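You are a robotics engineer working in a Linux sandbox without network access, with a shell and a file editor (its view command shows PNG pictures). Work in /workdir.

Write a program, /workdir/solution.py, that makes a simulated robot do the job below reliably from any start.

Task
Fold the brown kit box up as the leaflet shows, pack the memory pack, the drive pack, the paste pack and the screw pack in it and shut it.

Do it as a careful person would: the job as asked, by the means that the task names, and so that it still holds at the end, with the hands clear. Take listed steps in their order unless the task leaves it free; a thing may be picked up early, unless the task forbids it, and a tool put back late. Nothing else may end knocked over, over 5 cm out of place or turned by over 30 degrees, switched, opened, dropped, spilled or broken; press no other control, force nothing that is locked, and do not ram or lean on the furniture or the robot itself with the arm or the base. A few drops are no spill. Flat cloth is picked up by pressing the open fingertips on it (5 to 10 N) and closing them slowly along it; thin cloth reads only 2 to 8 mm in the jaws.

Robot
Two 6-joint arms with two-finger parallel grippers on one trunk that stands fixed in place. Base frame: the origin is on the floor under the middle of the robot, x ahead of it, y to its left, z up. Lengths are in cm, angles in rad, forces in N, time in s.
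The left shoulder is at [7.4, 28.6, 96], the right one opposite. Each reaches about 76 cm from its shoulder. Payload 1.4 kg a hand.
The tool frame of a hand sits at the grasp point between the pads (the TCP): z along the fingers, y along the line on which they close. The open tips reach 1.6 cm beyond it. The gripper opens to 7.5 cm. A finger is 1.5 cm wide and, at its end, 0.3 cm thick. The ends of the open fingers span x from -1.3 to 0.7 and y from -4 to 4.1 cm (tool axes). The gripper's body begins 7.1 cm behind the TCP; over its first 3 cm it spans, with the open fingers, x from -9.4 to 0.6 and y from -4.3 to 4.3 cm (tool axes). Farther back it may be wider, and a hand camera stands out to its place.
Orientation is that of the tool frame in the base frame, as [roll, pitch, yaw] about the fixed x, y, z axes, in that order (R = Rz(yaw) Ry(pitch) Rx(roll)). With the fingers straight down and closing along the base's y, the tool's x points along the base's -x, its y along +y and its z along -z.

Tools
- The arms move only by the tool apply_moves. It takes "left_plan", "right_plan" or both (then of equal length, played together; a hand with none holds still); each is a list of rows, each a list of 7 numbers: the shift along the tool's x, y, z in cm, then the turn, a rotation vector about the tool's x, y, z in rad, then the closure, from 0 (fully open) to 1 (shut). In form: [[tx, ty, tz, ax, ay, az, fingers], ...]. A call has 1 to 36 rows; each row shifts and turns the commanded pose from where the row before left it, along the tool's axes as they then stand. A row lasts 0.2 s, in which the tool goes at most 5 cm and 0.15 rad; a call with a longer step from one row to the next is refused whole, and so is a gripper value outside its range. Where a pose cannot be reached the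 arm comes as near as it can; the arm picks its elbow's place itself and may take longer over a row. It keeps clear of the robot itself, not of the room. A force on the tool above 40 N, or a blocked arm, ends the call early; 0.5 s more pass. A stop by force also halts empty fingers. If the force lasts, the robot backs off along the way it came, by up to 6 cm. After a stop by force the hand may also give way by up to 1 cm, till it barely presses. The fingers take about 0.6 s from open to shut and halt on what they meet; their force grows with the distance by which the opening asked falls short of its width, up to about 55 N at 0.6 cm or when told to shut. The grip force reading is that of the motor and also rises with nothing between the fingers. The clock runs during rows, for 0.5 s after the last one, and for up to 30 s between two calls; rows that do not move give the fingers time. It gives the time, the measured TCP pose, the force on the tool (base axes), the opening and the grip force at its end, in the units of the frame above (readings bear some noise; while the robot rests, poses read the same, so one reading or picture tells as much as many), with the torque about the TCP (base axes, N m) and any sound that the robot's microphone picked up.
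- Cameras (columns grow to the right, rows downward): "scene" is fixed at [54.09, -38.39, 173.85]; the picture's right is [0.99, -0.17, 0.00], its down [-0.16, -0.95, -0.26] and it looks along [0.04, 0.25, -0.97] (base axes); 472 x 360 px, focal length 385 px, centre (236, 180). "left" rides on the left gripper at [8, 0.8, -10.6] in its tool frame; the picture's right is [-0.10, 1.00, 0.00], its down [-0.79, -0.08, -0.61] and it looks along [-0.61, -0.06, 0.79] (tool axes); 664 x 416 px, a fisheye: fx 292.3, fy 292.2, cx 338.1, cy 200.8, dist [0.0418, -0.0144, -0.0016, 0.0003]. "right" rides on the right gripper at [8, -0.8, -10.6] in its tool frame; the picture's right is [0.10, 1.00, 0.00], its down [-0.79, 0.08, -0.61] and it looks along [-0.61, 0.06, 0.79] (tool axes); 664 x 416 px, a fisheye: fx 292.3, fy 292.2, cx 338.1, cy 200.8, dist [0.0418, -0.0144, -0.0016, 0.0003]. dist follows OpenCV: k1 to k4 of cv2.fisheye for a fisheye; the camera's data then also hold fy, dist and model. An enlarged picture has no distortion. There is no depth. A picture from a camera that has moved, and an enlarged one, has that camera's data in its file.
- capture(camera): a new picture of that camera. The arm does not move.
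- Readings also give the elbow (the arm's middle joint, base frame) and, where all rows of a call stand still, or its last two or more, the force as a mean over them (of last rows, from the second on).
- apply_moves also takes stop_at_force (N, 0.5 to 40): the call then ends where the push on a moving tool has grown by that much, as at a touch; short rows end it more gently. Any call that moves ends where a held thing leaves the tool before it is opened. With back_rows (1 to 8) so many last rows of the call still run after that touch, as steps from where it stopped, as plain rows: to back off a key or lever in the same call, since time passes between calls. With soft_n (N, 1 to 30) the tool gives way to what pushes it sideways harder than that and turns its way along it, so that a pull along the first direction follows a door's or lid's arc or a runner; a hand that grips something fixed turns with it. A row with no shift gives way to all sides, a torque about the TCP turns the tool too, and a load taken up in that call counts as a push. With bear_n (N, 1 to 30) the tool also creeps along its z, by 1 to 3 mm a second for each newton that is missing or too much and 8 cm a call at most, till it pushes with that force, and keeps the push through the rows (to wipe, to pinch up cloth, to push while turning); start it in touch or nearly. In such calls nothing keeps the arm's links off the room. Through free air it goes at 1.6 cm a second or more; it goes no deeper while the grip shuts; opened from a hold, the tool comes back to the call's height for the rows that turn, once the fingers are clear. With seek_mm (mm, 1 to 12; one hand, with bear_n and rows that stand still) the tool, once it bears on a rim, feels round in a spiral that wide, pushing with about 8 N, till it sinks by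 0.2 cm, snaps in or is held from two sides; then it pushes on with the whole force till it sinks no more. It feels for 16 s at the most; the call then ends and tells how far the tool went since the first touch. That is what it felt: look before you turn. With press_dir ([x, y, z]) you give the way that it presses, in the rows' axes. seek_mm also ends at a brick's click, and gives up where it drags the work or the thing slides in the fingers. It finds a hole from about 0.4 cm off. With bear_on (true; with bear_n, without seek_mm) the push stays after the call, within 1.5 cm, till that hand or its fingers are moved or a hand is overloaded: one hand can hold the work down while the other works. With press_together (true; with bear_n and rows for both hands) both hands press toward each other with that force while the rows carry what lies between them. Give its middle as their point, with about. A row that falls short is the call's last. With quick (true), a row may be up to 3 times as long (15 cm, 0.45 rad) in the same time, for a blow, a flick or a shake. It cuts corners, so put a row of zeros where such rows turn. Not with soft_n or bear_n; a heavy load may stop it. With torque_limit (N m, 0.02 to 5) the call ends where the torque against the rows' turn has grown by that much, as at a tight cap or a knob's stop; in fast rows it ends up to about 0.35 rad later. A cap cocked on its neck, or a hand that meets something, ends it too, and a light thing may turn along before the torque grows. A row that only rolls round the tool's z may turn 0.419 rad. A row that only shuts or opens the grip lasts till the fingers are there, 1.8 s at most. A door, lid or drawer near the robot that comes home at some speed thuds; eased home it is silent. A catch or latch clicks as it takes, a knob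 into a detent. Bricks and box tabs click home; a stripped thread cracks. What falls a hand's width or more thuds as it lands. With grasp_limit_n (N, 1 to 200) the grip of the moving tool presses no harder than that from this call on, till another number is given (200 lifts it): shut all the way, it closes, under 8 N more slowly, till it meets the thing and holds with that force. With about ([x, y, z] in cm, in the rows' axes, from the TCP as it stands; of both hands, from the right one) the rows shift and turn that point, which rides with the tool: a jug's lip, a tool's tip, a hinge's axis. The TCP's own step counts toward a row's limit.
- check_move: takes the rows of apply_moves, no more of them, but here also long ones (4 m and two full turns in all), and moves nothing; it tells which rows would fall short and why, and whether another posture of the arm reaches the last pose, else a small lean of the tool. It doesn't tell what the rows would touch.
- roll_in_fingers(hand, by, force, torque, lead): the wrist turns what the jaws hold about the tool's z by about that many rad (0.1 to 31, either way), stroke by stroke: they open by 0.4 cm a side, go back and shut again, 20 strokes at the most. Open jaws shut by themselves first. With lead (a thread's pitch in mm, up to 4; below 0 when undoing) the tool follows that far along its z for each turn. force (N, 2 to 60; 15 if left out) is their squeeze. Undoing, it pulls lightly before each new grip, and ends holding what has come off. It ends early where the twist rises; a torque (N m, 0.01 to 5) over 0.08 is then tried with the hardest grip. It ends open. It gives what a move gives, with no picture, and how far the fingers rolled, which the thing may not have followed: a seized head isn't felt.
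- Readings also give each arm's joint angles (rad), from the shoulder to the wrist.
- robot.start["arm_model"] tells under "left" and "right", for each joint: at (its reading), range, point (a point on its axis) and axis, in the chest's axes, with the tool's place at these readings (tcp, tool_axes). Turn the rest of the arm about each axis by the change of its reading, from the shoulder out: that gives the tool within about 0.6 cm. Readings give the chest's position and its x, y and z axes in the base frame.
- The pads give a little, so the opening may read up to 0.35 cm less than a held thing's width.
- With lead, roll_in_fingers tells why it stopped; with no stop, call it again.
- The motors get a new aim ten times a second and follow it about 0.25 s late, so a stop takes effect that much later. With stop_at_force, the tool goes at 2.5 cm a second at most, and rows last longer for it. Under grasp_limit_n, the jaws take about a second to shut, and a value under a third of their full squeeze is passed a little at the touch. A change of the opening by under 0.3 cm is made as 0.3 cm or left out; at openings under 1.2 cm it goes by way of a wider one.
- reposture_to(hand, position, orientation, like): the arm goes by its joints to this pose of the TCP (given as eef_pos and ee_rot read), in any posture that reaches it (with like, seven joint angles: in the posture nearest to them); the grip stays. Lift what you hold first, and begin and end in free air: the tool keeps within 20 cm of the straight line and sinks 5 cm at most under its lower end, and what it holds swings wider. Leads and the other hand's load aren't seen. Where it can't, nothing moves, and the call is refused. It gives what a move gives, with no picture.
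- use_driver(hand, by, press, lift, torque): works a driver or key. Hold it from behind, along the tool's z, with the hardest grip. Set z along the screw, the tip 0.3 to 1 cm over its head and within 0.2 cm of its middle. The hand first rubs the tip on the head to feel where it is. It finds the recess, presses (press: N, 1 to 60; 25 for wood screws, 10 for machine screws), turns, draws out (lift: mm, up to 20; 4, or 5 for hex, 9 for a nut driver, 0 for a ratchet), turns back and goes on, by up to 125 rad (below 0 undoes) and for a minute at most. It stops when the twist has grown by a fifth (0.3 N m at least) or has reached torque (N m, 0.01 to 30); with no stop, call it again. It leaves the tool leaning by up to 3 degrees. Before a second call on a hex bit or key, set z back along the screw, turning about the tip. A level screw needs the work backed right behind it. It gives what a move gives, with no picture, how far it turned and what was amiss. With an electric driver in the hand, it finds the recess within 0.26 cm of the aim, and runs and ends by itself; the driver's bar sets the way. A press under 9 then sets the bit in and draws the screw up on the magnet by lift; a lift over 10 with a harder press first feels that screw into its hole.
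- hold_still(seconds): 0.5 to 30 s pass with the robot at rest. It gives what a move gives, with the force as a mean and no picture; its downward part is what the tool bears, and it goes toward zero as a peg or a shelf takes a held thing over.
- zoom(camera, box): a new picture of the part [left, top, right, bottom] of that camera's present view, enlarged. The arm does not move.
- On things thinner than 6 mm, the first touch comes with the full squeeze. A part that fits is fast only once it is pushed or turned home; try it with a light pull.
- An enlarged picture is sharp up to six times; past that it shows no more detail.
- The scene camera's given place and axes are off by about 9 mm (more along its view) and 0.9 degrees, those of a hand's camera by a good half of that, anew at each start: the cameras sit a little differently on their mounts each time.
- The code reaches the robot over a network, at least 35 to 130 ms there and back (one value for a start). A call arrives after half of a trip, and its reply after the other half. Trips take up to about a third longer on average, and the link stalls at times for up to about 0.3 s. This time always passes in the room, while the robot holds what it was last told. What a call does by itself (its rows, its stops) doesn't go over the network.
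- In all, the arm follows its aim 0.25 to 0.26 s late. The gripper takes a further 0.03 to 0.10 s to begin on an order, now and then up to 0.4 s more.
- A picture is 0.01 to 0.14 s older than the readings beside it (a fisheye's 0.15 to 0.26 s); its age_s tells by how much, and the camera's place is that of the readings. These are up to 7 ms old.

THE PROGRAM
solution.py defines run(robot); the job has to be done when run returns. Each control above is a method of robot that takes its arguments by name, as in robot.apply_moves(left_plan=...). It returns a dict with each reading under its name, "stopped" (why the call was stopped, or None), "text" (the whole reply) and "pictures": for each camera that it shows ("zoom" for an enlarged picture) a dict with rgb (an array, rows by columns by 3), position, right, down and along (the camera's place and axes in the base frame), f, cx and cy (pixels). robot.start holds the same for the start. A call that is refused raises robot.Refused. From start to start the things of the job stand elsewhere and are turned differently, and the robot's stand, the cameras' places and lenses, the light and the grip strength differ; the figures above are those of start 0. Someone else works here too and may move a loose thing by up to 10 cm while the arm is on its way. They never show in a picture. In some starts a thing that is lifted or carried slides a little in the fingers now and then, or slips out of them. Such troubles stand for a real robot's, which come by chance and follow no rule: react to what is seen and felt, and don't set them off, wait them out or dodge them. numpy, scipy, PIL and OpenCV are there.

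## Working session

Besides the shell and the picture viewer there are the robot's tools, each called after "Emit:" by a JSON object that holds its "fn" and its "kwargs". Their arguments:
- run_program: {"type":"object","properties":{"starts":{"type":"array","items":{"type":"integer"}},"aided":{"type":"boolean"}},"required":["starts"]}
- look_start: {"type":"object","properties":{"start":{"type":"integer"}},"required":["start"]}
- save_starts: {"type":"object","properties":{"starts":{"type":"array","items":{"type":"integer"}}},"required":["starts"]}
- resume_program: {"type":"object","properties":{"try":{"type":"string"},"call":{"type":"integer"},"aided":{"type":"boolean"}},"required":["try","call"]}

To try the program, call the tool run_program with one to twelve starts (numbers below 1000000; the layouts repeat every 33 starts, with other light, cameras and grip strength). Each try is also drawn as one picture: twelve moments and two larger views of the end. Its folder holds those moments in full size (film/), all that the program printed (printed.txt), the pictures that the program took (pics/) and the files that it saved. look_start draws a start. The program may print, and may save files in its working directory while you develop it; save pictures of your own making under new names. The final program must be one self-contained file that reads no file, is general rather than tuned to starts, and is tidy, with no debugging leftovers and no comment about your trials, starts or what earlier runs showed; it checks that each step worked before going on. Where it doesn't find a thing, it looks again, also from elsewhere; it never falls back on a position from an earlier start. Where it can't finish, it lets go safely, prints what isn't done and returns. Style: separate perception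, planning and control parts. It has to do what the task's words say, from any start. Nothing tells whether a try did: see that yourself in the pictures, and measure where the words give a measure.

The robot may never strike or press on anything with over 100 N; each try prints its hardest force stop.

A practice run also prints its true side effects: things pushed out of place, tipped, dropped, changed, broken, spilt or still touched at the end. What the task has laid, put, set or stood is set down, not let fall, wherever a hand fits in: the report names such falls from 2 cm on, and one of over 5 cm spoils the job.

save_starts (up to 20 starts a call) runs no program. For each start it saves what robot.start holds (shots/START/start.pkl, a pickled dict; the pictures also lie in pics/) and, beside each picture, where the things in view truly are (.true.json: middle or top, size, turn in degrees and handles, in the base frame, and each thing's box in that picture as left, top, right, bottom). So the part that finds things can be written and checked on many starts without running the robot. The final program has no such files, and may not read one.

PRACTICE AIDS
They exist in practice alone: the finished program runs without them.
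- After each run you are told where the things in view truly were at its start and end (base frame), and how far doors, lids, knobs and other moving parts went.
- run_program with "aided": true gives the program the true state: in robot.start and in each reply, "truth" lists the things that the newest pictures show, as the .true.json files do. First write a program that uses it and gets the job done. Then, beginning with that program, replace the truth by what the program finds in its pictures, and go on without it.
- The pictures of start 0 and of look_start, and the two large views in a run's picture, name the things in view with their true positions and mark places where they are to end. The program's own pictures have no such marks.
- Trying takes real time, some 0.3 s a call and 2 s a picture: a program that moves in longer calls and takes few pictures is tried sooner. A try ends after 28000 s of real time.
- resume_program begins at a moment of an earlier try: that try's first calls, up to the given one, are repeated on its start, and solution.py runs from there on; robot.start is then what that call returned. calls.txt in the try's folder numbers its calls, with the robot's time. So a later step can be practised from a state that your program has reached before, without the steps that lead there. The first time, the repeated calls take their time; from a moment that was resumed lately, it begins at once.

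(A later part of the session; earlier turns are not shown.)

```bash
cd /workdir; cat src/10_geometry.py src/20_models.py
```

```text
"""Folds the brown kit box, packs the four packs in it and shuts it.

Parts: geometry, models (arm, hand, box), perception, planning, control, the job.
Lengths are in cm, forces in N; the card's fold angles are in degrees, other angles in rad unless said.
"""
import itertools
import re
from collections import namedtuple

import cv2
import numpy as np
from scipy import ndimage
from scipy.spatial import cKDTree
from scipy.spatial.transform import Rotation

# ======================================================================== geometry

rad = np.radians
UP = np.array([0, 0, 1.0])


def norm(v):
    return np.linalg.norm(v, axis=-1)


def unit(v):
    v = np.asarray(v, float)
    return v / np.maximum(norm(v), 1e-9)[..., None]


def wrap(a):
    return (a + np.pi) % (2 * np.pi) - np.pi


def turn(vec):
    return Rotation.from_rotvec(np.array(vec, float)).as_matrix()


def turn_vec(R):
    return Rotation.from_matrix(np.array(R)).as_rotvec()


def about(axis, angle):
    i, j = (axis + 1) % 3, (axis + 2) % 3
    R = np.zeros(np.shape(angle) + (3, 3))
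    R[..., axis, axis] = 1
    R[..., i, i] = R[..., j, j] = np.cos(angle)
    R[..., j, i] = np.sin(angle)
    R[..., i, j] = -R[..., j, i]
    return R


def rx(angle):
    return about(0, angle)


def ry(angle):
    return about(1, angle)


def rz(angle):
    return about(2, angle)


def pose(p=(0, 0, 0), R=np.eye(3)):
    T = np.zeros(np.broadcast_shapes(np.shape(p)[:-1], np.shape(R)[:-2]) + (4, 4))
    T[..., :3, :3], T[..., :3, 3], T[..., 3, 3] = R, p, 1
    return T


def rotate(R, v):
    """Turns one vector by each rotation."""
    return (R[..., :3, :3] @ np.asarray(v, float)[..., None])[..., 0]


def spot(T, v):
    """Places one point by each pose."""
    return rotate(T, v) + T[..., :3, 3]


def apply(T, points):
    """Places a whole set of points by each pose."""
    return np.asarray(points, float) @ np.swapaxes(T[..., :3, :3], -1, -2) + T[..., None, :3, 3]


def inv(T):
    R = np.swapaxes(T[..., :3, :3], -1, -2)
    return pose(-rotate(R, T[..., :3, 3]), R)


def blend(A, B, s):
    return pose(A[:3, 3] + s * (B[:3, 3] - A[:3, 3]), A[:3, :3] @ turn(s * turn_vec(A[:3, :3].T @ B[:3, :3])))


def gap(A, B):
    """Distance and angle between poses."""
    cos = ((A[..., :3, :3] * B[..., :3, :3]).sum((-1, -2)) - 1) / 2
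    return norm(A[..., :3, 3] - B[..., :3, 3]), np.arccos(np.clip(cos, -1, 1))


def heading(T):
    return np.arctan2(T[..., 1, 0], T[..., 0, 0])


def inside(polygon, points):
    a, b = polygon, np.roll(polygon, -1, 0)
    x, y = points[..., 0, None], points[..., 1, None]
    rise = np.where(a[:, 1] == b[:, 1], 1, b[:, 1] - a[:, 1])
    crossed = ((a[:, 1] > y) != (b[:, 1] > y)) & (x < (b[:, 0] - a[:, 0]) * (y - a[:, 1]) / rise + a[:, 0])
    return crossed.sum(-1) % 2 == 1


def block_distance(outside):
    """Distance to a block from how far a point lies outside it along each axis; below zero inside."""
    return norm(np.maximum(outside, 0)) + np.minimum(outside.max(-1), 0)


# ======================================================================== models: the arm

SIDES = ("left", "right")
OTHER = {"left": "right", "right": "left"}
MIRROR = {"left": -1, "right": 1}
UPPER, FORE, FORE_BEND = 26.4, np.hypot(24.5, 6.0), np.arctan2(6.0, 24.5)
WRIST, HAND, HAND_SIDE, SHOULDER_OUT = 7.4, 16.63, 4.4, 2.0
TOOL_AXES = np.array([[0, 0, 1.0], [0, 1, 0], [-1, 0, 0]])
Q_LOW = np.array([-2.583, -1.536, 0.035, -1.536, 0.035, -2.059])
Q_HIGH = np.array([3.019, 2.059, 3.054, 1.536, 3.107, 2.059])
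STIFFNESS = np.array([80, 80, 80, 10, 10, 10.0])
FRICTION = np.array([0.0048, 0.015, 0.008, 0.007, 0.007, 0.0078])
SAG = np.array([0, 0.001, 0.0015, 0.0045, 0.002, 0])
PLAY = np.array([0.003, 0.001, 0, 0, 0.001, 0])
CARRIED = np.triu(np.ones((6, 6)))[:, 1:] * [1.4, 1.0, 0.47, 0.4, 0.7]
BODY_FRONT = 17.0


def arm_base(side):
    return np.array([6.0, -30.0 * MIRROR[side], 96.0])


def arm_chain(side, q):
    """Joint points, joint axes and tool pose at the joint angles q."""
    m = MIRROR[side]
    R1 = rz(m * q[..., 0])
    R3 = R1 @ ry(q[..., 1] + q[..., 2] - np.pi / 2)
    R4 = R3 @ ry(q[..., 3])
    R6 = R4 @ rz(-m * (q[..., 4] - np.pi / 2)) @ rx(m * q[..., 5])
    shoulder = arm_base(side) + R1[..., 0] * SHOULDER_OUT
    elbow = shoulder + (R1 @ ry(q[..., 1]))[..., 2] * UPPER
    pitch = elbow + R3 @ [24.5, 0, 6.0]
    wrist = pitch + R4[..., 0] * WRIST
    tool = pose(wrist + R6 @ [HAND, 0, -HAND_SIDE], R6 @ TOOL_AXES)
    points = np.stack([0 * shoulder + arm_base(side), shoulder, elbow, pitch, wrist, wrist], -2)
    axes = np.stack([m * R1[..., 2], R1[..., 1], R1[..., 1], R1[..., 1], -m * R4[..., 2], m * R6[..., 0]], -2)
    return points, axes, tool


def forward(side, q):
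    return arm_chain(side, q)[2]


def inverse(side, T):
    """Joint angles for tool poses, and how much farther the arm could stretch."""
    m = MIRROR[side]
    X, Y, Z = T[..., :3, 0], T[..., :3, 1], T[..., :3, 2]
    w = T[..., :3, 3] - HAND * Z - HAND_SIDE * X - arm_base(side)
    yaw = np.arctan2(w[..., 1], w[..., 0])
    c, s = np.cos(yaw), np.sin(yaw)
    pitch = wrap(np.arctan2(-Z[..., 2], c * Z[..., 0] + s * Z[..., 1]) - 1.2) + 1.2
    x, y, z = (c * v[..., 1] - s * v[..., 0] for v in (X, Y, Z))
    r = np.hypot(w[..., 0], w[..., 1]) - SHOULDER_OUT - WRIST * np.cos(pitch)
    h = w[..., 2] + WRIST * np.sin(pitch)
    d = np.hypot(r, h)
    bend = np.arccos(np.clip((d * d - UPPER ** 2 - FORE ** 2) / (2 * UPPER * FORE), -1, 1))
    q2 = np.arctan2(r, h) - np.arctan2(FORE * np.sin(bend), UPPER + FORE * np.cos(bend))
    q3 = bend + FORE_BEND
    q5 = np.pi / 2 - m * np.arcsin(np.clip(z, -1, 1))
    return np.stack([m * yaw, q2, q3, pitch + np.pi / 2 - q2 - q3, q5, m * np.arctan2(x, y)], -1), UPPER + FORE - d


def weight_torques(side, q):
    points, axes, T = arm_chain(side, q)
    wrist, along = points[..., 4:5, :], T[..., None, :3, 2]
    centres = np.concatenate([(points[..., 1:4, :] + points[..., 2:5, :]) / 2, wrist + 2 * along, wrist + 8 * along], -2)
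    lever = CARRIED @ centres - CARRIED.sum(1)[:, None] * points
    return 0.0981 * (axes[..., 1] * lever[..., 0] - axes[..., 0] * lever[..., 1])


def levers(side, q, at):
    """Joint torque, in N m, for each newton exerted at a point of the tool."""
    points, axes, T = arm_chain(side, q)
    return np.cross(axes, spot(T, at)[..., None, :] - points) / 100


def lead(side, q, way):
    """How far the soft joints must be told to go beyond q to exert the way's force."""
    return (levers(side, q, way.at) * way.force[..., None, :]).sum(-1) / STIFFNESS


class ArmModel:
    """An arm with its errors: six joint zeros, the base's shift, and the camera's shift and turn on its mount."""

    def __init__(self, side):
        self.side = side
        self.errors = np.zeros(15)

    def solve(self, T):
        q, stretch = inverse(self.side, pose(-self.errors[6:9]) @ T)
        return q - self.errors[:6] - SAG * weight_torques(self.side, q), stretch

    def joints_for(self, T):
        return self.solve(T)[0]

    def pose_at(self, q, errors=None):
        errors = self.errors if errors is None else errors
        return pose(errors[6:9]) @ forward(self.side, q + errors[:6] + SAG * weight_torques(self.side, q))


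# ======================================================================== models: the hand

OPEN, TIP = 7.5, 1.6
HAND_BLOCKS = np.array([[[-9.4, -4.4, -8.3], [0.6, 4.4, -5.9]],
                        [[-7.3, -2.9, -19.5], [-1.5, 2.9, -8.3]],
                        [[-9.7, -2.0, -10.5], [-7.0, 2.0, -8.3]],
                        [[-1.5, -0.8, -13.2], [7.5, 0.8, -11.8]],
                        [[7.3, -2.0, -13.0], [9.7, 2.0, -10.4]]])
BLADE_Z = [-5.9, -5.2, -3.7, -1.7, 0.3, TIP]
BLADE_BACK = [-9.2, -9.2, -5.7, -3.5, -1.6, -0.4]
BLADE_THICK = [2.3, 2.3, 1.6, 1.0, 0.6, 0.25]
# Rows of x, y, z and the finger (-1, 0 or 1) that the point rides on; for the balls also a radius.
HAND_CORNERS = np.array(
    [[b[i, 0], b[j, 1], b[k, 2], 0] for b in HAND_BLOCKS for i in (0, 1) for j in (0, 1) for k in (0, 1)]
    + [[x, f * thick, z, f] for z, back, thick in zip(BLADE_Z[:-1], BLADE_BACK, BLADE_THICK)
       for x in (back, 0.55) for f in (-1, 1)])
HAND_BALLS = np.array(
    [[x, f * y, z, f, r] for f in (-1, 1) for x, y, z, r in (
        (-0.1, 0.2, 1.0, 0.7), (-0.9, 0.4, -0.6, 1.4), (-1.8, 0.6, -2.8, 2.3),
        (-1.1, 1.1, -5.2, 2.0), (-4.5, 1.1, -4.8, 2.1), (-7.8, 1.1, -5.6, 1.9))]
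    + [[x, y, -7.1, 0, 2.2] for x in (-7.9, -4.4, -0.9) for y in (-2.9, 0, 2.9)]
    + [[-4.4, 0, z, 0, 3.3] for z in (-10.5, -13.5)] + [[x, 0, -12.5, 0, 1.5] for x in (0.5, 3, 5.5)]
    + [[-8.3, 0, -9.4, 0, 2.4], [8.5, 0, -11.7, 0, 2.6]])
LINK_SHARES = np.array([np.eye(6)[a] * (1 - s) + np.eye(6)[a - 1] * s
                        for a, count in ((4, 3), (3, 7), (2, 4)) for s in np.arange(count) / count])
BALL_RADII = np.r_[HAND_BALLS[:, 4], [4.4] * 3, [4.8] * 7, [5.2] * 4]
# The robot's own guard keeps the arms farther apart than their true sizes ask.
GUARD_RADII = BALL_RADII + np.r_[[0.4] * 12, 2.6, 0.5, 2.6, 1, 0, 1, [0.4] * 10, [2] * 14]
KEY_BALLS = [2, 8, 12, 14, 18, 20, 21, 24, 27, 28, 30, 32, 34]


def on_hand(rows, width):
    """Tool-frame places of the hand's points at this opening."""
    return rows[:, :3] + np.asarray(width, float)[..., None, None] * rows[:, 3:4] * [0, 0.5, 0]


def hand_clearance(tool, width, points, blades=True):
    """Rough distance from each point to the hand at each pose; below zero inside it."""
    p = apply(inv(tool), points)
    best = np.min([block_distance(np.maximum(low - p, p - high)) for low, high in HAND_BLOCKS], 0)
    if blades:
        x, y, z = p[..., 0], np.abs(p[..., 1]) - np.asarray(width)[..., None] / 2, p[..., 2]
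        outside = np.stack([np.maximum(x - 0.5, 0.72 * (np.interp(z, BLADE_Z, BLADE_BACK) - x)),
                            np.maximum(-y, y - np.interp(z, BLADE_Z, BLADE_THICK)),
                            np.maximum(z - TIP, BLADE_Z[0] - z)], -1)
        best = np.minimum(best, block_distance(outside))
    return best


# ======================================================================== models: the box

TABLE, CARD = 74.0, 0.28
Panel = namedtuple("Panel", "parent hinge out outline")
Panel.__doc__ = "A panel of the flat blank: a point of its crease, the way out from the crease, and its outline."


def make_panels():
    """The blank in the box frame: u to the right, v toward the lid, the origin under the floor's middle."""
    def both(half):
        return np.array(half + [(-u, v) for u, v in half[::-1]])

    panels = {
        "floor": Panel(None, None, None, both([(9.15, -6.16), (9.15, 6.16)])),
        "front": Panel("floor", (0, -6.16), (0, -1), both([(9.3, -11.1), (9.3, -6.7), (9.15, -6.16)])),
        "top": Panel("front", (0, -10.96), (0, -1), both([(8.87, -11.64), (8.87, -10.96)])),
        "inner": Panel("top", (0, -11.64), (0, -1), both(
            [(3.2, -16.31), (3.45, -16.6), (6.6, -16.6), (6.85, -16.31), (8.57, -16.31), (8.85, -11.64)])),
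        "back": Panel("floor", (0, 6.16), (0, 1), both([(9.15, 6.16), (9.15, 10.95)])),
        "lid": Panel("back", (0, 10.95), (0, 1), both([(8.76, 10.95), (8.76, 22.24)])),
        "flap": Panel("lid", (0, 22.24), (0, 1), both([(8.18, 22.24), (7.0, 26.14)]))}
    for s, end in ((-1, "L"), (1, "R")):
        def this(outline):
            return np.array(outline)[::s] * [s, 1]

        panels["side" + end] = Panel("floor", (s * 9.15, 0), (s, 0), this(
            [(9.15, -5.85), (13.93, -5.85), (13.93, 5.85), (9.15, 5.85)]))
        panels["ear" + end] = Panel("side" + end, (s * 11.6, -5.82), (0, -1), this(
            [(9.42, -11.88), (12.7, -11.88), (13.72, -9.85), (13.72, -5.82), (9.42, -5.82)]))
        panels["heel" + end] = Panel("side" + end, (s * 11.6, 5.82), (0, 1), this(
            [(9.42, 5.82), (13.7, 5.82), (13.7, 9.32), (12.7, 11.28), (9.42, 11.28)]))
        panels["wing" + end] = Panel("lid", (s * 8.76, 17.9), (s, 0), this(
            [(8.76, 11.5), (9.4, 11.65), (10.15, 12.13), (11.0, 13.0), (11.85, 14.3), (12.65, 15.9),
             (12.65, 19.95), (8.76, 21.54)]))
    return panels


PANELS = make_panels()
NAMES = list(PANELS)
HINGES = NAMES[1:]


def crease(name):
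    """The crease's frame on the flat blank: x out along the panel, y along the crease, z up."""
    panel = PANELS[name]
    return pose([*panel.hinge, 0], rz(np.arctan2(panel.out[1], panel.out[0])))


CREASES = {name: (crease(name), inv(crease(name))) for name in HINGES}


def frames(angles):
    """For each panel, the pose that takes its points of the flat blank (z = 0 mid-card) to the box frame.

    With "tipped" among the angles, the lid lies flat on the table in place of the floor.
    """
    F = {"floor": pose([0, 0, CARD / 2])}
    for name in HINGES:
        to, back = CREASES[name]
        F[name] = F[PANELS[name].parent] @ to @ pose(R=ry(-rad(angles.get(name, 0)))) @ back
    level = F["floor"] @ inv(F["lid"]) if "tipped" in angles else np.eye(4)
    return {name: level @ T for name, T in F.items()}


def family(name):
    return [name] + [member for child in HINGES if PANELS[child].parent == name for member in family(child)]


def panel_points(name):
    outline = PANELS[name].outline
    rim = [np.linspace(a, b, int(np.ceil(norm(b - a) / 0.7)), endpoint=False)
           for a, b in zip(outline, np.roll(outline, -1, 0))]
    low, high = outline.min(0), outline.max(0)
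    grid = np.mgrid[low[0] + 0.7:high[0]:1.4, low[1] + 0.6:high[1]:1.4].reshape(2, -1).T
    flat = np.vstack(rim + [grid[inside(outline, grid)]])
    return np.c_[flat, np.zeros(len(flat))]


PANEL_POINTS = {name: panel_points(name) for name in NAMES}


def card_points(angles, names=NAMES):
    F = frames(angles)
    return np.vstack([np.zeros((0, 3))] + [apply(F[name], PANEL_POINTS[name]) for name in names])


def standing(angles, skip=()):
    """Points of the card that stand above the table, in the box frame."""
    points = card_points(angles, [name for name in NAMES if name not in skip])
    return points[points[:, 2] > 0.55]
```

```bash
cd /workdir; cat src/40_planning.py
```

```text
# ======================================================================== planning: room for the arms

Way = namedtuple("Way", "pose width force at", defaults=(OPEN, np.zeros(3), np.array([0, 0, TIP])))
Way.__doc__ = "A stop on a hand's way: pose, opening, the force to exert and its point in the tool frame."


def stacked(ways):
    """One Way of arrays from a list of stops, which become its last index."""
    return Way(*(np.stack(part, np.ndim(ways[0].width)) for part in zip(*ways)))


def picked(ways, index):
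    return Way(*(part[index] for part in ways))


def placed(T, way):
    return way._replace(pose=T @ way.pose, force=rotate(T, way.force))


def shifted(way, shift):
    return way._replace(pose=pose(shift) @ way.pose)


def unloaded(way):
    return way._replace(force=0 * way.force)


def touch(R, at, place, width, force=(0, 0, 0)):
    """The stop at which the tool's point `at` lies on `place`."""
    T = pose(np.asarray(place, float) - rotate(R, at), R)
    zero = np.zeros(T.shape[:-2] + (3,))
    return Way(T, zero[..., 0] + width, zero + force, zero + at)


def pointing(pitch=90, bearing=0, roll=0):
    """Fingers `pitch` degrees below the level toward `bearing`; at roll 0 the camera is underneath."""
    return rz(rad(bearing)) @ ry(rad(pitch)) @ TOOL_AXES @ rz(rad(roll))


def joint_slack(q):
    return np.minimum(np.minimum(q - Q_LOW, Q_HIGH - q).min(-1), 2.95 - q[..., 2])


def body_slack(side, q, width):
    corners = apply(forward(side, q), on_hand(HAND_CORNERS, width))
    return np.where(np.abs(corners[..., 1]) < 47, corners[..., 0], 99).min(-1) - BODY_FRONT


def slack(arm, way):
    """Least margin, about in rad, of the joints to their ends and of the hand to the robot's body."""
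    q, stretch = arm.solve(way.pose)
    told = q + lead(arm.side, q, way)
    return np.min([0.15 * stretch, joint_slack(q), joint_slack(told), 0.3 * (told[..., 2] - FORE_BEND),
                   0.08 + 0.1 * body_slack(arm.side, q, way.width), 0.08 + 0.1 * body_slack(arm.side, told, way.width),
                   0.08 + 4 * (0.25 - np.abs(told - q).max(-1))], 0)


def balls(arm, q, width):
    """Centres of the balls that cover the whole arm."""
    points, _, T = arm_chain(arm.side, q + arm.errors[:6])
    return np.concatenate([apply(T, on_hand(HAND_BALLS, width)), LINK_SHARES @ points], -2) + arm.errors[6:9]


def stop_balls(arm, way):
    """The balls where the arm stands at these stops and where it is told to go."""
    q = arm.joints_for(way.pose)
    return np.stack([balls(arm, q, way.width), balls(arm, q + lead(arm.side, q, way), way.width)], -3)


def apart(a, b, chosen=slice(None)):
    """The least distance of each posture of one arm from all the postures of the other."""
    radii = GUARD_RADII[chosen].astype(np.float32)
    a, b = a[..., chosen, :].astype(np.float32), b[..., chosen, :].astype(np.float32).reshape(-1, 3)
    squares = (a * a).sum(-1)[..., None] + (b * b).sum(-1) - 2 * (a.reshape(-1, 3) @ b.T).reshape(*a.shape[:-1], len(b))
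    return ((np.sqrt(np.maximum(squares, 0)) - np.resize(radii, len(b))).min(-1) - radii).min(-1)


class Room:
    """Where the box is, how it is folded, and what else the hands have to keep clear of."""

    def __init__(self):
        self.box = None
        self.angles = dict.fromkeys(HINGES, 0.0)
        self.things = np.zeros((0, 3))

    def card(self):
        return np.zeros((0, 3)) if self.box is None else apply(self.box, standing(self.angles))

    def margin(self, arm, q, width):
        """How far the arm keeps from the table and from things that are no part of the job."""
        T = arm.pose_at(q)
        least = apply(T, on_hand(HAND_CORNERS, width))[..., 2].min(-1) - TABLE + 0.5
        centres = balls(arm, q, width)
        low, high = centres.reshape(-1, 3).min(0) - 7, centres.reshape(-1, 3).max(0) + 7
        near = self.things[((self.things > low) & (self.things < high)).all(1)]
        if len(near):
            squares = (centres * centres).sum(-1)[..., None] + (near * near).sum(-1) - 2 * centres @ near.T
            least = np.minimum(least, (np.sqrt(np.maximum(squares.min(-1), 0)) - BALL_RADII).min(-1))
        return least


def card_margin(way, card):
    return hand_clearance(way.pose, way.width, card).min(-1, initial=9)


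def park_way(side, width=OPEN):
    return touch(pointing(80, -20 * MIRROR[side]), [0, 0, TIP], [30, -38 * MIRROR[side], TABLE + 19], width)


def find_route(arm, other, room, start, goal, width, load=None):
    """Joint angles through which the arm gets from start to goal without touching anything, or None."""
    card = room.card()
    rival = np.vstack([balls(other, other.q, other.width)[None], stop_balls(other, other.goal)])
    ends = arm.pose_at(np.array([start, goal]))
    wanted = np.array([0.15, 1.0, 2.5, 1.5, 1.5, 1.0, 1.5])

    def margins(q):
        T = arm.pose_at(q)
        tips = apply(T, [[0, -width / 2, TIP], [0, width / 2, TIP]])[..., 2].min(-1) - TABLE
        near = card_margin(Way(T, width), card)
        if load is not None and len(card):
            near = np.minimum(near, norm(apply(T, load)[:, :, None] - card).min((1, 2)))
        return T, np.stack([joint_slack(q) + 0.1, body_slack(arm.side, q, width), tips, near,
                            room.margin(arm, q, width), apart(balls(arm, q, width), rival),
                            10 * (q[:, 2] - FORE_BEND - 0.1)], -1)

    at_ends = margins(np.array([start, goal]))[1]
    if at_ends[1, 5] < -0.5:
        return None

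    def free(*stops):
        q = np.vstack([np.linspace(a, b, int(np.abs(b - a) @ [50, 50, 40, 25, 20, 10] / 2.5) + 3)
                       for a, b in zip(stops, stops[1:])])
        for part in np.array_split(q, len(q) // 24 + 1):
            T, have = margins(part)
            far, angle = gap(T[:, None], ends)
            need = np.minimum(wanted, (at_ends + wanted * ((far + 8 * angle) / 12 - 0.15)[..., None]).min(1))
            if (have < need).any():
                return False
        return True

    def exits(q, T):
        found = [[q]]
        for shift in (4 * UP, -5 * T[:3, 2], 9 * UP, -11 * T[:3, 2], 6 * UP - 6 * T[:3, 2]):
            out, stretch = arm.solve(pose(np.outer([0.5, 1], shift)) @ T)
            if stretch.min() > 0 and free(q, *out):
                found.append([q, *out])
        return found

    if free(start, goal):
        return [goal]
    outs, ins = exits(start, ends[0]), exits(goal, ends[1])
    for out, into in sorted(itertools.product(outs, ins), key=lambda pair: len(pair[0]) + len(pair[1])):
        if free(out[-1], into[-1]):
            return out[1:] + into[::-1]
    return grow_route(arm.side, outs, ins, free)


def grow_route(side, outs, ins, free):
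    """Grows two trees of free joint moves until they meet, then cuts the corners."""
    random = np.random.default_rng(0)
    trees, weights = [outs, ins], np.array([5, 5, 4, 2.5, 2, 1])
    for count in range(500):
        R = pointing(random.uniform(35, 100), random.uniform(-60, 60), random.uniform(-100, 100))
        place = [random.uniform(24, 55), MIRROR[side] * random.uniform(-50, 15), TABLE + random.uniform(8, 32)]
        target, stretch = inverse(side, pose(place, R))
        if stretch < 0 or joint_slack(target) < 0.05:
            continue
        here, there = trees[count % 2], trees[1 - count % 2]
        branch = min(here, key=lambda b: norm((b[-1] - target) * weights))
        step = branch[-1] + (target - branch[-1]) * min(1, 2.5 / norm((branch[-1] - target) * weights))
        if not free(branch[-1], step):
            continue
        here.append(branch + [step])
        for meet in sorted(there, key=lambda b: norm((b[-1] - step) * weights))[:2]:
            if free(step, meet[-1]):
                path = (here[-1] + meet[::-1])[::-1 if count % 2 else 1]
                for i in range(len(path) - 2, 0, -1):
                    if free(path[i - 1], path[i + 1]):
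                        del path[i]
                return path[1:]
    return None
```

```bash
cd /workdir; cat src/45_strokes.py
```

```text
# ======================================================================== planning: strokes on the box

Strokes = namedtuple("Strokes", "cost parts")
Strokes.__doc__ = "Many ways to do a step at once: their costs, and named lists of stops in the box frame."
Plan = namedtuple("Plan", "cost side parts hold pressed tip", defaults=(None, None, None))

CREASE_MOMENT, WORN_MOMENT = 1.2, 0.85
# Past this angle a side's ears meet the front and back walls, and each degree more takes this moment.
EARS_MEET, EARS_MOMENT = 134, 3.2
WALL_MIDDLE = 0.34
REACH = {"side": 4.78, "wing": 3.89, "flap": 3.9, "front": 10.15, "lid": 15.19}
SPAN = {"side": 11.7, "wing": 10.0, "flap": 16.4, "front": 18.3, "lid": 17.5}
PLACES = {"side": (0, -2, 2, -4, 4), "wing": (0,), "flap": (0, -3, 3, -5, 5), "front": (0, -1.8, 1.8),
          "lid": (0, -3, 3)}
TURNS = np.array([(90, 0, roll) for roll in range(0, 360, 15)] + list(
    itertools.product((80, 68, 56, 45, 35), range(0, 360, 30), range(0, 360, 30))))


def finger_rings(finger):
    """Corners of three sections through the shut fingers (0) or through one of the open ones (-1, 1)."""
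    def across(thick):
        return finger * np.array([OPEN / 2, OPEN / 2 + thick]) if finger else (-thick, thick)

    return [[[x, y, z] for y in across(np.interp(z, BLADE_Z, BLADE_THICK))
             for x in (0.42, np.interp(z, BLADE_Z, BLADE_BACK))] for z in (TIP, 0.3, -1.0)]


FINGER_RINGS = np.array([finger_rings(finger) for finger in (0, 1, -1)])
FINGER_EDGES = np.array([[x, s * np.interp(z, BLADE_Z, BLADE_THICK), z] for z in np.arange(TIP, -3.6, -0.25)
                         for x in (0.42, np.interp(z, BLADE_Z, BLADE_BACK)) for s in (-1, 1)])


def kind(name):
    return name.rstrip("LR")


def overfold(rest):
    """How far a crease has to be bent to spring back to this angle."""
    return float(np.interp(rest, [0, 7, 25, 46, 92, 99], [10, 25, 53, 83, 163, 180]))


def section(x, z):
    return np.stack(np.broadcast_arrays(x, 0.0, z), -1)


class Stick:
    """The shut fingers, or one open finger's pad, at many turns and places along a crease, seen along it."""

    def __init__(self, frame, places):
        turned = pointing(*TURNS.T)
        along, finger, turn_index = (a.ravel() for a in np.meshgrid(places, (0, 1, -1), range(len(turned))))
        self.frames = frame @ pose(np.outer(along, [0, 1, 0]))
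        self.R = frame[:3, :3].T @ turned[turn_index]
        self.cost = 0.05 * np.abs(along) + 1 + turned[turn_index, 2, 2]
        self.width, self.corners = OPEN * np.abs(finger), FINGER_RINGS[finger, 0]
        self.friction = np.where(finger, 0.6, 0.35)
        rings = np.einsum("cij,crkj->crki", self.R, FINGER_RINGS[finger])
        rise = rings[:, 1:].reshape(len(along), -1, 3) - rotate(self.R, self.foremost([-1, 0, -0.3]))[:, None]
        self.ramp = np.arctan2(rise[..., 0], rise[..., 2]).min(1)
        pad = finger[:, None] * self.R[:, :, 1]
        self.keep((finger == 0) | ((pad[:, 0] > 0) & (np.abs(pad[:, 1]) < 0.52) & (pad[:, 2] < 0.02)))

    def keep(self, chosen):
        for name, value in vars(self).items():
            setattr(self, name, value[chosen])

    def foremost(self, direction):
        reach = self.corners @ (np.asarray(direction, float) @ self.R)[..., None]
        return self.corners[np.arange(len(reach)), reach[..., 0].argmax(1)]

    def against(self, reach, moment, angle, depth):
        """Pushes on a flap at this angle, with the tip `depth` past its edge."""
        a = rad(angle)
        out, ahead = section(np.cos(a), np.sin(a)), section(-np.sin(a), np.cos(a))
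        on_edge = a + self.ramp < np.pi / 2
        slope = np.where(on_edge, np.pi / 2 - self.ramp, a)
        place = CARD / 2 * (UP - ahead) + reach * out - depth[:, None] * section(np.cos(slope), np.sin(slope))
        push = moment / np.where(on_edge, reach, reach - depth)
        along = push / np.tan(np.clip(a + self.ramp + self.friction, 0.2, np.pi / 2))
        at = self.foremost(ahead - 0.3 * out if angle > 90 else [-1, 0, -0.3])
        return placed(self.frames, touch(self.R, at, place, self.width, np.outer(push, ahead) - np.outer(along, out)))


def hinge_frame(angles, name):
    """A crease's frame on the underside of the card."""
    return frames(angles)[PANELS[name].parent] @ pose(-CARD / 2 * UP) @ crease(name)


def astride(frame, places, tilts=(0, -10, 10, -20, 20, -30, 30)):
    """Makes stops for jaws that close across a crease; they lean in toward it, and tilt along it."""
    along, face, tilt = np.array(list(itertools.product(places, (1, -1), rad(tilts)))).T
    upright = rx(tilt) @ rz(face * np.pi / 2) @ rx(np.pi)
    moved = frame @ pose(np.outer(along, [0, 1, 0]))

    def stop(x, z, lean=0.0, push=(0, 0), width=OPEN, finger=1, out=0.0):
        at = np.c_[-0.4 * np.sign(upright[:, 2, 0].round(3)), finger * face * (width / 2 + out), TIP + 0 * face]
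        return placed(moved, touch(ry(-rad(lean)) @ upright, at, [x, 0, z], width, section(*push)))

    return 0.05 * np.abs(along) + (tilt / 0.4) ** 2, stop


def prise_strokes(name, angles, goal):
    """A finger stands on the table, bears with its pad on a flat panel's edge and takes it up by friction."""
    reach = REACH[kind(name)]
    lift = CREASE_MOMENT * SPAN[kind(name)] / reach
    grip = 2 + 1.8 * lift
    cost, stop = astride(hinge_frame(angles, name), PLACES[kind(name)])

    def arc(angle, force=1.0, out=0.0):
        c, s = np.cos(rad(angle)), np.sin(rad(angle))
        push = force * np.array([-grip * c - lift * s, lift * c - grip * s])
        return stop(reach * c + out, reach * s, np.interp(angle, [4.5, 25, 50], [-4.5, 15, 32]), push)

    return Strokes(cost, {
        "near": [stop(reach + 1, 1.3, -4.5), stop(reach + 0.9, 0.3, -4.5)],
        "touch": [stop(reach + 0.9, 0, -4.5, (0, -4))],
        "load": [stop(reach, 0, -4.5, (-grip - 0.8, -2.5)), stop(reach, 0, -4.5, (-grip, -1))],
        "prise": [arc(a) for a in (4, *np.linspace(10, goal, 4))],
        "away": [arc(goal, 0), stop(reach + 1, reach * np.sin(rad(goal)))]})


def sweep_strokes(name, angles, goal, scoop):
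    """The shut fingers get behind a panel's raised edge and sweep it round its crease.

    To scoop, they wait like a ramp under the panel, which the other hand then presses down on them.
    """
    start = 20 if scoop else angles[name]
    reach, moment = REACH[kind(name)], (WORN_MOMENT if angles[name] > 4 else CREASE_MOMENT) * SPAN[kind(name)]
    stick = Stick(hinge_frame(angles, name), PLACES[kind(name)])
    stick.keep(stick.ramp > (0.5 if scoop else -0.15 - rad(start) / 2))
    edge = spot(stick.frames, [reach * np.cos(rad(start)), 0, reach * np.sin(rad(start))])[:, 2]
    depth = np.clip(edge - 0.4, 0.3, 0.7 + 0.12 * reach)

    def back(way, by, up=0.0):
        return shifted(unloaded(way), rotate(stick.frames, [by, 0, 0]) + up * UP)

    first = stick.against(reach, moment, start, depth)
    sweep = np.linspace(start, goal, int((goal - start) / 15) + 2)
    if kind(name) == "side" and goal > EARS_MEET:
        sweep = np.r_[sweep[sweep < EARS_MEET - 5], EARS_MEET, goal]
    moments = moment + (kind(name) == "side") * EARS_MOMENT * np.maximum(0, sweep - EARS_MEET)
    arc = [stick.against(reach, m, a, np.minimum(depth, np.interp(a, [100, 130], [3, 0.9]))) for a, m in zip(sweep, moments)]
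    clear = np.ones(len(depth), bool)
    for way, a in zip(arc, rad(sweep)):
        idle = spot(inv(stick.frames) @ way.pose, way.at * [1, -1, 1])
        beyond = idle @ section(np.cos(a), np.sin(a))
        clear &= (way.width == 0) | (idle[:, 2] > 0.5) & (
            (idle @ section(-np.sin(a), np.cos(a)) > 0.6) | (beyond > reach + 0.5) | (beyond < 0))
    if scoop:
        parts = {"under": [back(first, 4, 1), back(first, 0)], "over": arc}
    else:
        parts = {"near": [back(first, 1.1, 3), back(first, 1.1)], "over": arc}
    if goal > 120:
        parts["away"] = [unloaded(arc[-2]), back(arc[-1], 0.5, reach)]
    else:
        parts["away"] = [back(arc[-1], 0.8 * reach), back(arc[-1], 0.8 * reach + 1, 3)]
    return Strokes(np.where(clear, stick.cost + 0.15 * norm(first.force), np.inf), parts)


def ear_strokes(name, angles, goal):
    """The shut fingers swing an ear round its upright crease; they touch it low, or else the side would give way."""
    F = frames({**angles, PANELS[name].parent: 93, name: 0})[PANELS[name].parent] @ crease(name)
    up = np.sign(F[2, 1])
    length = 6.06 if kind(name) == "ear" else 5.46
    turned = np.tile(pointing(*TURNS[TURNS[:, 0] > 40].T), (3, 1, 1))
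    follows = np.repeat([0, 0.4, 0.8], len(turned) // 3)
    rows, heights = np.arange(len(turned)), {}

    def stop(angle, off=0.0, force=0.0, lift=0.0):
        swung = F @ pose(R=ry(-rad(angle)))
        R = rz(-up * follows * rad(angle)) @ turned
        edges = apply(pose([length - 1.3, -up * 1.3, 0], swung[:3, :3].T @ R), FINGER_EDGES - [0, 0, TIP])
        on_ear = (edges[..., 0] < length + 0.1) & (edges[..., 1] * up < 2.2)
        first = np.where(on_ear, edges[..., 2], -9).argmax(1)
        heights[angle] = edges[rows, first, 1] * up + 2.45
        place = apply(swung, edges[rows, first] * [1, 1, 0] - [0, 0, CARD / 2 + off]) + lift * UP
        return touch(R, FINGER_EDGES[first], place, 0, force * swung[:3, 2])

    rest = angles[name]
    back = np.linspace(goal, max(70, rest), 4)
    parts = {"near": [stop(rest, 1, lift=4.5), stop(rest, 1)],
             "over": [stop(a, force=1.3) for a in np.linspace(rest, goal, int((goal - rest) / 22) + 2)],
             "away": [stop(a) for a in back[1:]] + [stop(back[-1], 0.7), stop(back[-1], 0.7, lift=4.5)]}
    leverage = np.array([height * np.cos(rad(angle)) for angle, height in heights.items()])
    return Strokes(1 + turned[:, 2, 2] + leverage.max(0).clip(0) - 0.3 * leverage.min(0), parts)


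def tuck_strokes(angles):
    """One finger pushes the inner wall up, over and down, while the other comes to back the front wall."""
    cost, stop = astride(hinge_frame(angles, "front"), (0, -1.5, 1.5))
    rest, bent, upright = rad(angles["front"]), rad(angles["top"] + angles["inner"]), rad(90)

    def push(front, over, force):
        a = front + over
        off = CARD / 2 + 0.3 * np.sin(over / 2)
        x, z = 5.0 * np.cos(front) + 3.6 * np.cos(a), CARD / 2 + 5.0 * np.sin(front) + 3.6 * np.sin(a)
        return stop(x + off * np.sin(a), z - off * np.cos(a), -15, force * np.array([-np.sin(a), np.cos(a)]), 6.0, -1, 0.25)

    def squeeze(x, z, lean, force):
        return stop(x, z, lean, (0, -force), (0.15 - x) / np.cos(rad(lean)), -1)

    x, z = 5 * np.cos(rest) + 5.5 * np.cos(rest + bent), 5 * np.sin(rest) + 5.5 * np.sin(rest + bent)
    first = stop(x + 1.3, z - 1.8, -15, width=6.0, finger=-1, out=0.25)
    return Strokes(cost, {
        "near": [shifted(first, 3.5 * UP), first],
        "over": [push(a, bent, 2) for a in rad(np.array([70, 90])) if a > rest + 0.2]
        + [push(upright, a, 4.5) for a in rad(np.array([25, 50, 70])) if a > bent] + [squeeze(-4.0, 5.2, -15, 4)],
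        "down": [squeeze(-4.0, 4.1, -13, 5), squeeze(-3.7, 2.9, -10, 5.5), squeeze(-3.3, 1.7, -6, 5.5),
                 squeeze(-2.9, CARD, 0, 7)],
        "home": [squeeze(-1.6, CARD, 0, 7)] + [stop(-WALL_MIDDLE, CARD, 0, (0, -7), width, 0)
                                               for width in ([0] * 4 + [1.15] * 10) * 2],
        "away": [stop(-WALL_MIDDLE, z, width=3.0, finger=0) for z in (0.5, 0.5, 0.5, 6.5)]})


def seat_strokes(angles):
    """The fingertips press on the top of the front wall till its tabs click."""
    cost, stop = astride(hinge_frame(angles, "front"), (0, -2, 2))

    def top(z, force=0):
        return stop(-0.5, z, 0, (0, -force), 0.35, 0)

    return Strokes(cost, {"near": [top(6.8), top(5.5)], "home": [top(5.15, 5), top(5.15, 13), top(5.15, 13)],
                          "away": [top(5.15), top(6.8)]})


def wall_grips(angles, walls, tilts, height=2.8):
    """Costs and stops of grips from above on standing walls, given with the places along each."""
    costs, grips = [], []
    for name, places in walls.items():
        cost, stop = astride(hinge_frame(angles, name), places, tilts)
        x = -WALL_MIDDLE if name == "front" else 4.2 * np.cos(rad(angles[name]))
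        costs.append(cost)
        grips.append(stop(x, height, angles[name] - 90, width=2.6, finger=0))
    grips = Way(*(np.concatenate(part) for part in zip(*grips)))
    clear = card_margin(grips, standing(angles)) > 0.3
    return np.concatenate(costs)[clear], picked(grips, clear)


def backing_out(way, by):
    return shifted(way, -by * way.pose[..., :3, 2])


def tilt_strokes(angles, goal):
    """The jaws take a side wall and roll the box toward its back, so that the table folds the back wall up."""
    cost, grips = wall_grips(angles, dict.fromkeys(("sideL", "sideR"), (-2, 0, 2)), np.arange(-45, 46, 10), 2.2)
    to, back = CREASES["back"]
    rolled = [placed(to @ pose(R=ry(rad(a))) @ back, grips._replace(width=0 * cost)) for a in np.linspace(0, goal, 7)]
    pressed = [way._replace(force=way.force - force * UP) for way, force in zip(rolled, (0, 0, 0, 1, 3, 5, 6))]
    clear = card_margin(grips, standing({**angles, "back": goal})) > 0.3
    return Strokes(np.where(clear, 1 + 0.1 * cost, np.inf), {
        "near": [backing_out(grips, 4.5), grips], "grip": rolled[:1], "roll": pressed, "drag": rolled[::-1],
        "open": [grips], "away": [backing_out(grips, 4.5)]})


def shut_strokes(angles):
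    """One finger takes the back wall upright and brings the lid down; the other bends the flap in behind the front wall."""
    cost, stop = astride(pose(R=rz(np.pi / 2)), (0, -2, 2, -4, 4))

    def way(angle):
        return np.array([np.cos(rad(angle)), np.sin(rad(angle))])

    def corner(back, lid):
        return [6.16, CARD / 2] + 4.79 * way(back) + 11.29 * way(back + lid)

    def on_lid(back, lid, force, width, lean=0.0, off=0.0):
        slope = max(back + lid, 90)
        tip = corner(back, lid) - np.interp(slope, [90, 130], [1.4, 2.3]) * way(slope) + (CARD / 2 + off) * way(slope - 90)
        return stop(*tip, lean, force * way(back + lid + 90), width)

    def on_flap(lid, flap, force):
        behind = corner(90, lid) - 2.3 * way(90 + lid) + CARD / 2 * way(lid)
        ahead = corner(90, lid) + 2.3 * way(90 + lid + flap) + CARD / 2 * way(lid + flap)
        x, z = behind - ahead
        return stop(*behind, np.degrees(np.arctan2(z, x)), way(180 + lid) + force * way(180 + lid + flap), np.hypot(x, z))

    back, lid, flap = angles["back"], angles["lid"], min(angles["flap"], 90)
    first = on_lid(back, lid, 0, OPEN, off=1.0)
    rise = zip(np.linspace(back, 90, 4), np.linspace(lid, max(lid, 32), 4))
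    return Strokes(cost, {
        "near": [shifted(first, 7 * UP), first],
        "over": [on_lid(b, l, 0.8, 7.0) for b, l in rise] + [on_lid(90, 50, 1, 6.5), on_lid(90, 60, 1.2, 5.8)]
        + [on_flap(l, f, 0.07 * (f - flap) + 1) for l, f in zip((62, 63, 64, 65), np.linspace(flap, 108, 4))]
        + [on_flap(l, 108, 4) for l in (69, 73, 76)] + [on_lid(90, 77, 2, 4.0, 22)],
        "in": [on_lid(90, 80, 2.5, 5.2, 15), on_lid(90, 85, 3, 5.2, 12)],
        "home": [on_lid(90, 90, 4, 5.2, 12), on_lid(90, 91, 7, 5.2, 12)],
        "away": [on_lid(90, 90, 0, 5.2, 12), on_lid(90, 90, 0, 5.2, 12, off=4)]})


# ======================================================================== planning: which hand does what

HOLD_SPOTS = {"floor": list(itertools.product((-6, -3, 0, 3, 6), (-3.5, 0, 3.5), [CARD])),
              "lid": list(itertools.product((-7, -3.5, 0, 3.5, 7), (13.5, 16, 19), [CARD])),
              "top": [(-8.4, -5.85, 5.1), (8.4, -5.85, 5.1)]}


def fingertip(R):
    """The corner of the shut fingers' end that comes down first."""
    return np.array([0.4, 0.25, TIP]) * np.where([True, True, False], -np.tanh(8 * R[..., 2, :]), 1)


def thinned(order, count):
    """The first few of a ranking, and ever fewer of the rest."""
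    return order[np.unique(np.geomspace(1, len(order), count).round().astype(int)) - 1] if len(order) > count else order


def reachable(side, poses):
    q, stretch = inverse(side, poses)
    return np.minimum(joint_slack(q) + 0.03, stretch) > 0


def tipped(angles):
    """Pressing the raised lid flat tips the floor up; its weight opens the crease a little."""
    return {**angles, "tipped": 1, "lid": angles["lid"] - 4}


class Holds:
    """The ways in which the shut fingers can press a panel on the table while the card takes these shapes."""

    def __init__(self, room, panel, shapes):
        self.room, self.panel = room, panel
        self.spots = np.array(HOLD_SPOTS[panel])
        R = np.tile(pointing(*TURNS[TURNS[:, 0] > 40].T), (len(self.spots), 1, 1))
        which = np.repeat(np.arange(len(self.spots)), len(R) // len(self.spots))
        ways = touch(R, fingertip(R), self.spots[which], 0, -UP)
        level, card = self.spots[0, 2], np.vstack([standing(shape) for shape in shapes])
        card = cKDTree(card[card[:, 2] > level + 0.25])
        free = card.query(apply(ways.pose, on_hand(HAND_BALLS, 0)), distance_upper_bound=5)[0] - HAND_BALLS[:, 4]
        clear = (free.min(1) > 0.4) & (apply(ways.pose, on_hand(HAND_CORNERS, 0))[..., 2].min(1) > level + 0.3)
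        self.all, self.all_spots = picked(ways, clear), which[clear]

    def presses(self, ways):
        """How hard a hold at each spot has to press to keep the blank from sliding, turning or tipping."""
        if self.panel == "top":
            return np.full(len(self.spots), 10.0)
        points, forces = spot(ways.pose, ways.at), ways.force
        twist = np.cross(points - self.spots[:, None], forces)[..., 2]
        need = (np.hypot(norm(forces[:, :2]), twist / 10) / 0.45 + np.maximum(forces[:, 2], 0.8 * forces[:, 2])).max(1)
        for axis, sign in itertools.product((0, 1), (1, -1)):
            edge = (sign * PANELS[self.panel].outline[:, axis]).min()
            tipping = (forces[:, 2] * (sign * points[:, axis] - edge) - sign * forces[:, axis] * points[:, 2]).max()
            need = np.maximum(need, 1.3 * (tipping - 8) / (sign * self.spots[:, axis] - edge))
        return np.maximum(need, 8 if forces.any() else 4)

    def within_reach(self, arm, box):
        """Makes a function that gives this arm's best holds, with their costs, beside the other arm's strokes."""
        found = np.flatnonzero(reachable(arm.side, box @ self.all.pose))
        ways = placed(box, picked(self.all, found))
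        ease = slack(arm, ways._replace(force=8 * ways.force))
        cost = 1 + ways.pose[:, 2, 2] + 4 * np.maximum(0, 0.3 - ease)
        best = thinned(np.flatnonzero(ease > 0.07)[np.argsort(cost[ease > 0.07])], 900)
        ways, cost, spots = picked(ways, best), cost[best], self.all_spots[found[best]]
        q = arm.joints_for(ways.pose)
        most, own = np.minimum(22, 0.2 / np.abs(lead(arm.side, q, ways)).max(1)), balls(arm, q, ways.width)

        def beside(rival, strokes):
            press = self.presses(strokes)[spots]
            able = np.flatnonzero(press < most)
            distance = apart(own[able], rival, KEY_BALLS)
            total = cost[able] + press[able] / 10 + 0.3 * np.maximum(0, 3 - distance)
            return [(total[k], picked(ways, able[k])._replace(force=-press[able[k]] * UP))
                    for k in np.flatnonzero(distance > 0.5)[np.argsort(total[distance > 0.5])][:3]]

        return beside

    def safe(self, arm, hold, rival):
        return (slack(arm, hold) > 0.07 and self.room.margin(arm, arm.joints_for(hold.pose), 0.0) > 1
                and apart(stop_balls(arm, hold), rival).min() > 0)

    def pressing(self, box, hold):
        """The stops on which the hand comes down on the panel."""
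        level = spot(inv(box) @ hold.pose, hold.at)
        moved = frames(self.room.angles)["lid" if self.panel == "lid" else "floor"]
        raised = rotate(box, spot(moved, level - CARD / 2 * UP) - level)
        return [shifted(unloaded(hold), raised + 2.5 * UP), shifted(unloaded(hold), raised), unloaded(hold), hold]


class Step:
    """A step's strokes, and the ways in which the other hand could hold the blank down meanwhile."""

    def __init__(self, room, strokes, moving, swing, held="floor", tip_first=False):
        self.room = room
        self.pressed = tipped(room.angles) if held == "lid" else room.angles
        self.names = [name for name, part in strokes.parts.items() for _ in part]
        ways = stacked([way for part in strokes.parts.values() for way in part])
        clear = apply(ways.pose, on_hand(HAND_CORNERS, ways.width))[..., 2].min((1, 2)) > 0.3
        clear &= np.isfinite(strokes.cost)
        self.ways, self.cost = picked(ways, clear), strokes.cost[clear]
        self.keys = np.linspace(0, len(self.names) - 1, 4).round().astype(int)
        self.still, self.checked = standing(self.pressed, skip=family(moving)), {}
        self.holds = held and Holds(room, held, [{**self.pressed, **change} for change in [{}, *swing]])
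        self.tips = tip_first and Holds(room, "lid", [tipped(room.angles)])

    def fits(self, i):
        if i not in self.checked:
            self.checked[i] = card_margin(picked(self.ways, i), self.still).min() > 0.25
        return self.checked[i]

    def workers(self, arm, box):
        """Numbers and costs of some strokes that this arm can do."""
        found = np.flatnonzero(reachable(arm.side, box @ self.ways.pose[:, self.keys]).all(1))
        least = slack(arm, placed(box, picked(self.ways, np.ix_(found, self.keys)))).min(1)
        cost = self.cost[found] + 6 * np.maximum(0, 0.25 - least)
        best = thinned(np.flatnonzero(least > 0.07)[np.argsort(cost[least > 0.07])], 60)
        good = slack(arm, placed(box, picked(self.ways, found[best]))).min(1) > 0.07
        return list(zip(found[best[good]], cost[best[good]]))

    def options(self, arm, helper, box):
        """Costs of this arm's strokes, each with the holds that suit it best."""
        strokes = self.workers(arm, box)
        if not (self.holds and strokes):
            return [(cost, arm, i, None) for i, cost in strokes]
        beside = self.holds.within_reach(helper, box)
        return [(cost + more, arm, i, hold) for i, cost in strokes for more, hold in beside(
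            stop_balls(arm, placed(box, picked(self.ways, (i, self.keys))))[:, 1], picked(self.ways, i))]

    def tipping(self, helper, box, rival):
        """The stops on which the helper tips the floor up while the other hand comes under it."""
        for _, hold in self.tips.within_reach(helper, box)(rival, unloaded(picked(self.ways, 0))):
            if self.tips.safe(helper, hold, rival):
                return self.tips.pressing(box, hold)
        return None

    def plan(self, rig, box):
        """The best way to do the step with the box at this pose, or None."""
        options = [option for side in SIDES for option in self.options(rig[side], rig[OTHER[side]], box)]
        for cost, arm, i, hold in sorted(options, key=lambda option: option[0]):
            own, helper = placed(box, picked(self.ways, i)), rig[OTHER[arm.side]]
            if not self.fits(i) or self.room.margin(arm, arm.joints_for(own.pose), own.width).min() < 0.6:
                continue
            rival = stop_balls(arm, own)
            if hold and not self.holds.safe(helper, hold, rival):
                continue
            tip = self.tips and self.tipping(helper, box, rival[:2])
            if tip is None:
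                continue
            parts = {name: [] for name in self.names}
            for k, name in enumerate(self.names):
                parts[name].append(picked(own, k))
            return Plan(cost, arm.side, parts, hold and self.holds.pressing(box, hold), self.pressed, tip)
        return None


def prise_step(room, name, goal):
    return Step(room, prise_strokes(name, room.angles, goal), name, [{name: goal}])


def sweep_step(room, name, goal):
    held = "lid" if PANELS[name].parent == "lid" else "floor"
    angles = tipped(room.angles) if held == "lid" else room.angles
    scoop = name != "lid" and angles[name] < 12
    swing = [{name: a} for a in np.linspace(angles[name], goal, 4)]
    return Step(room, sweep_strokes(name, angles, goal, scoop), name, swing, held, scoop and held == "floor")


def ear_step(room, name, goal):
    return Step(room, ear_strokes(name, room.angles, goal), name, [{name: a} for a in (45, 90, 130, goal)])


def tuck_step(room):
    swing = [{"front": 90, "top": min(a, 90), "inner": max(0, a - 90)} for a in (0, 45, 90, 135)]
    return Step(room, tuck_strokes(room.angles), "front", swing)


def seat_step(room):
    return Step(room, seat_strokes(room.angles), "front", [], None)


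def tilt_step(room, goal):
    return Step(room, tilt_strokes(room.angles, goal), "floor", [], None)


def shut_step(room):
    return Step(room, shut_strokes(room.angles), "back", [{"back": 90, "lid": a} for a in (25, 40, 52, 63)], "top")
```

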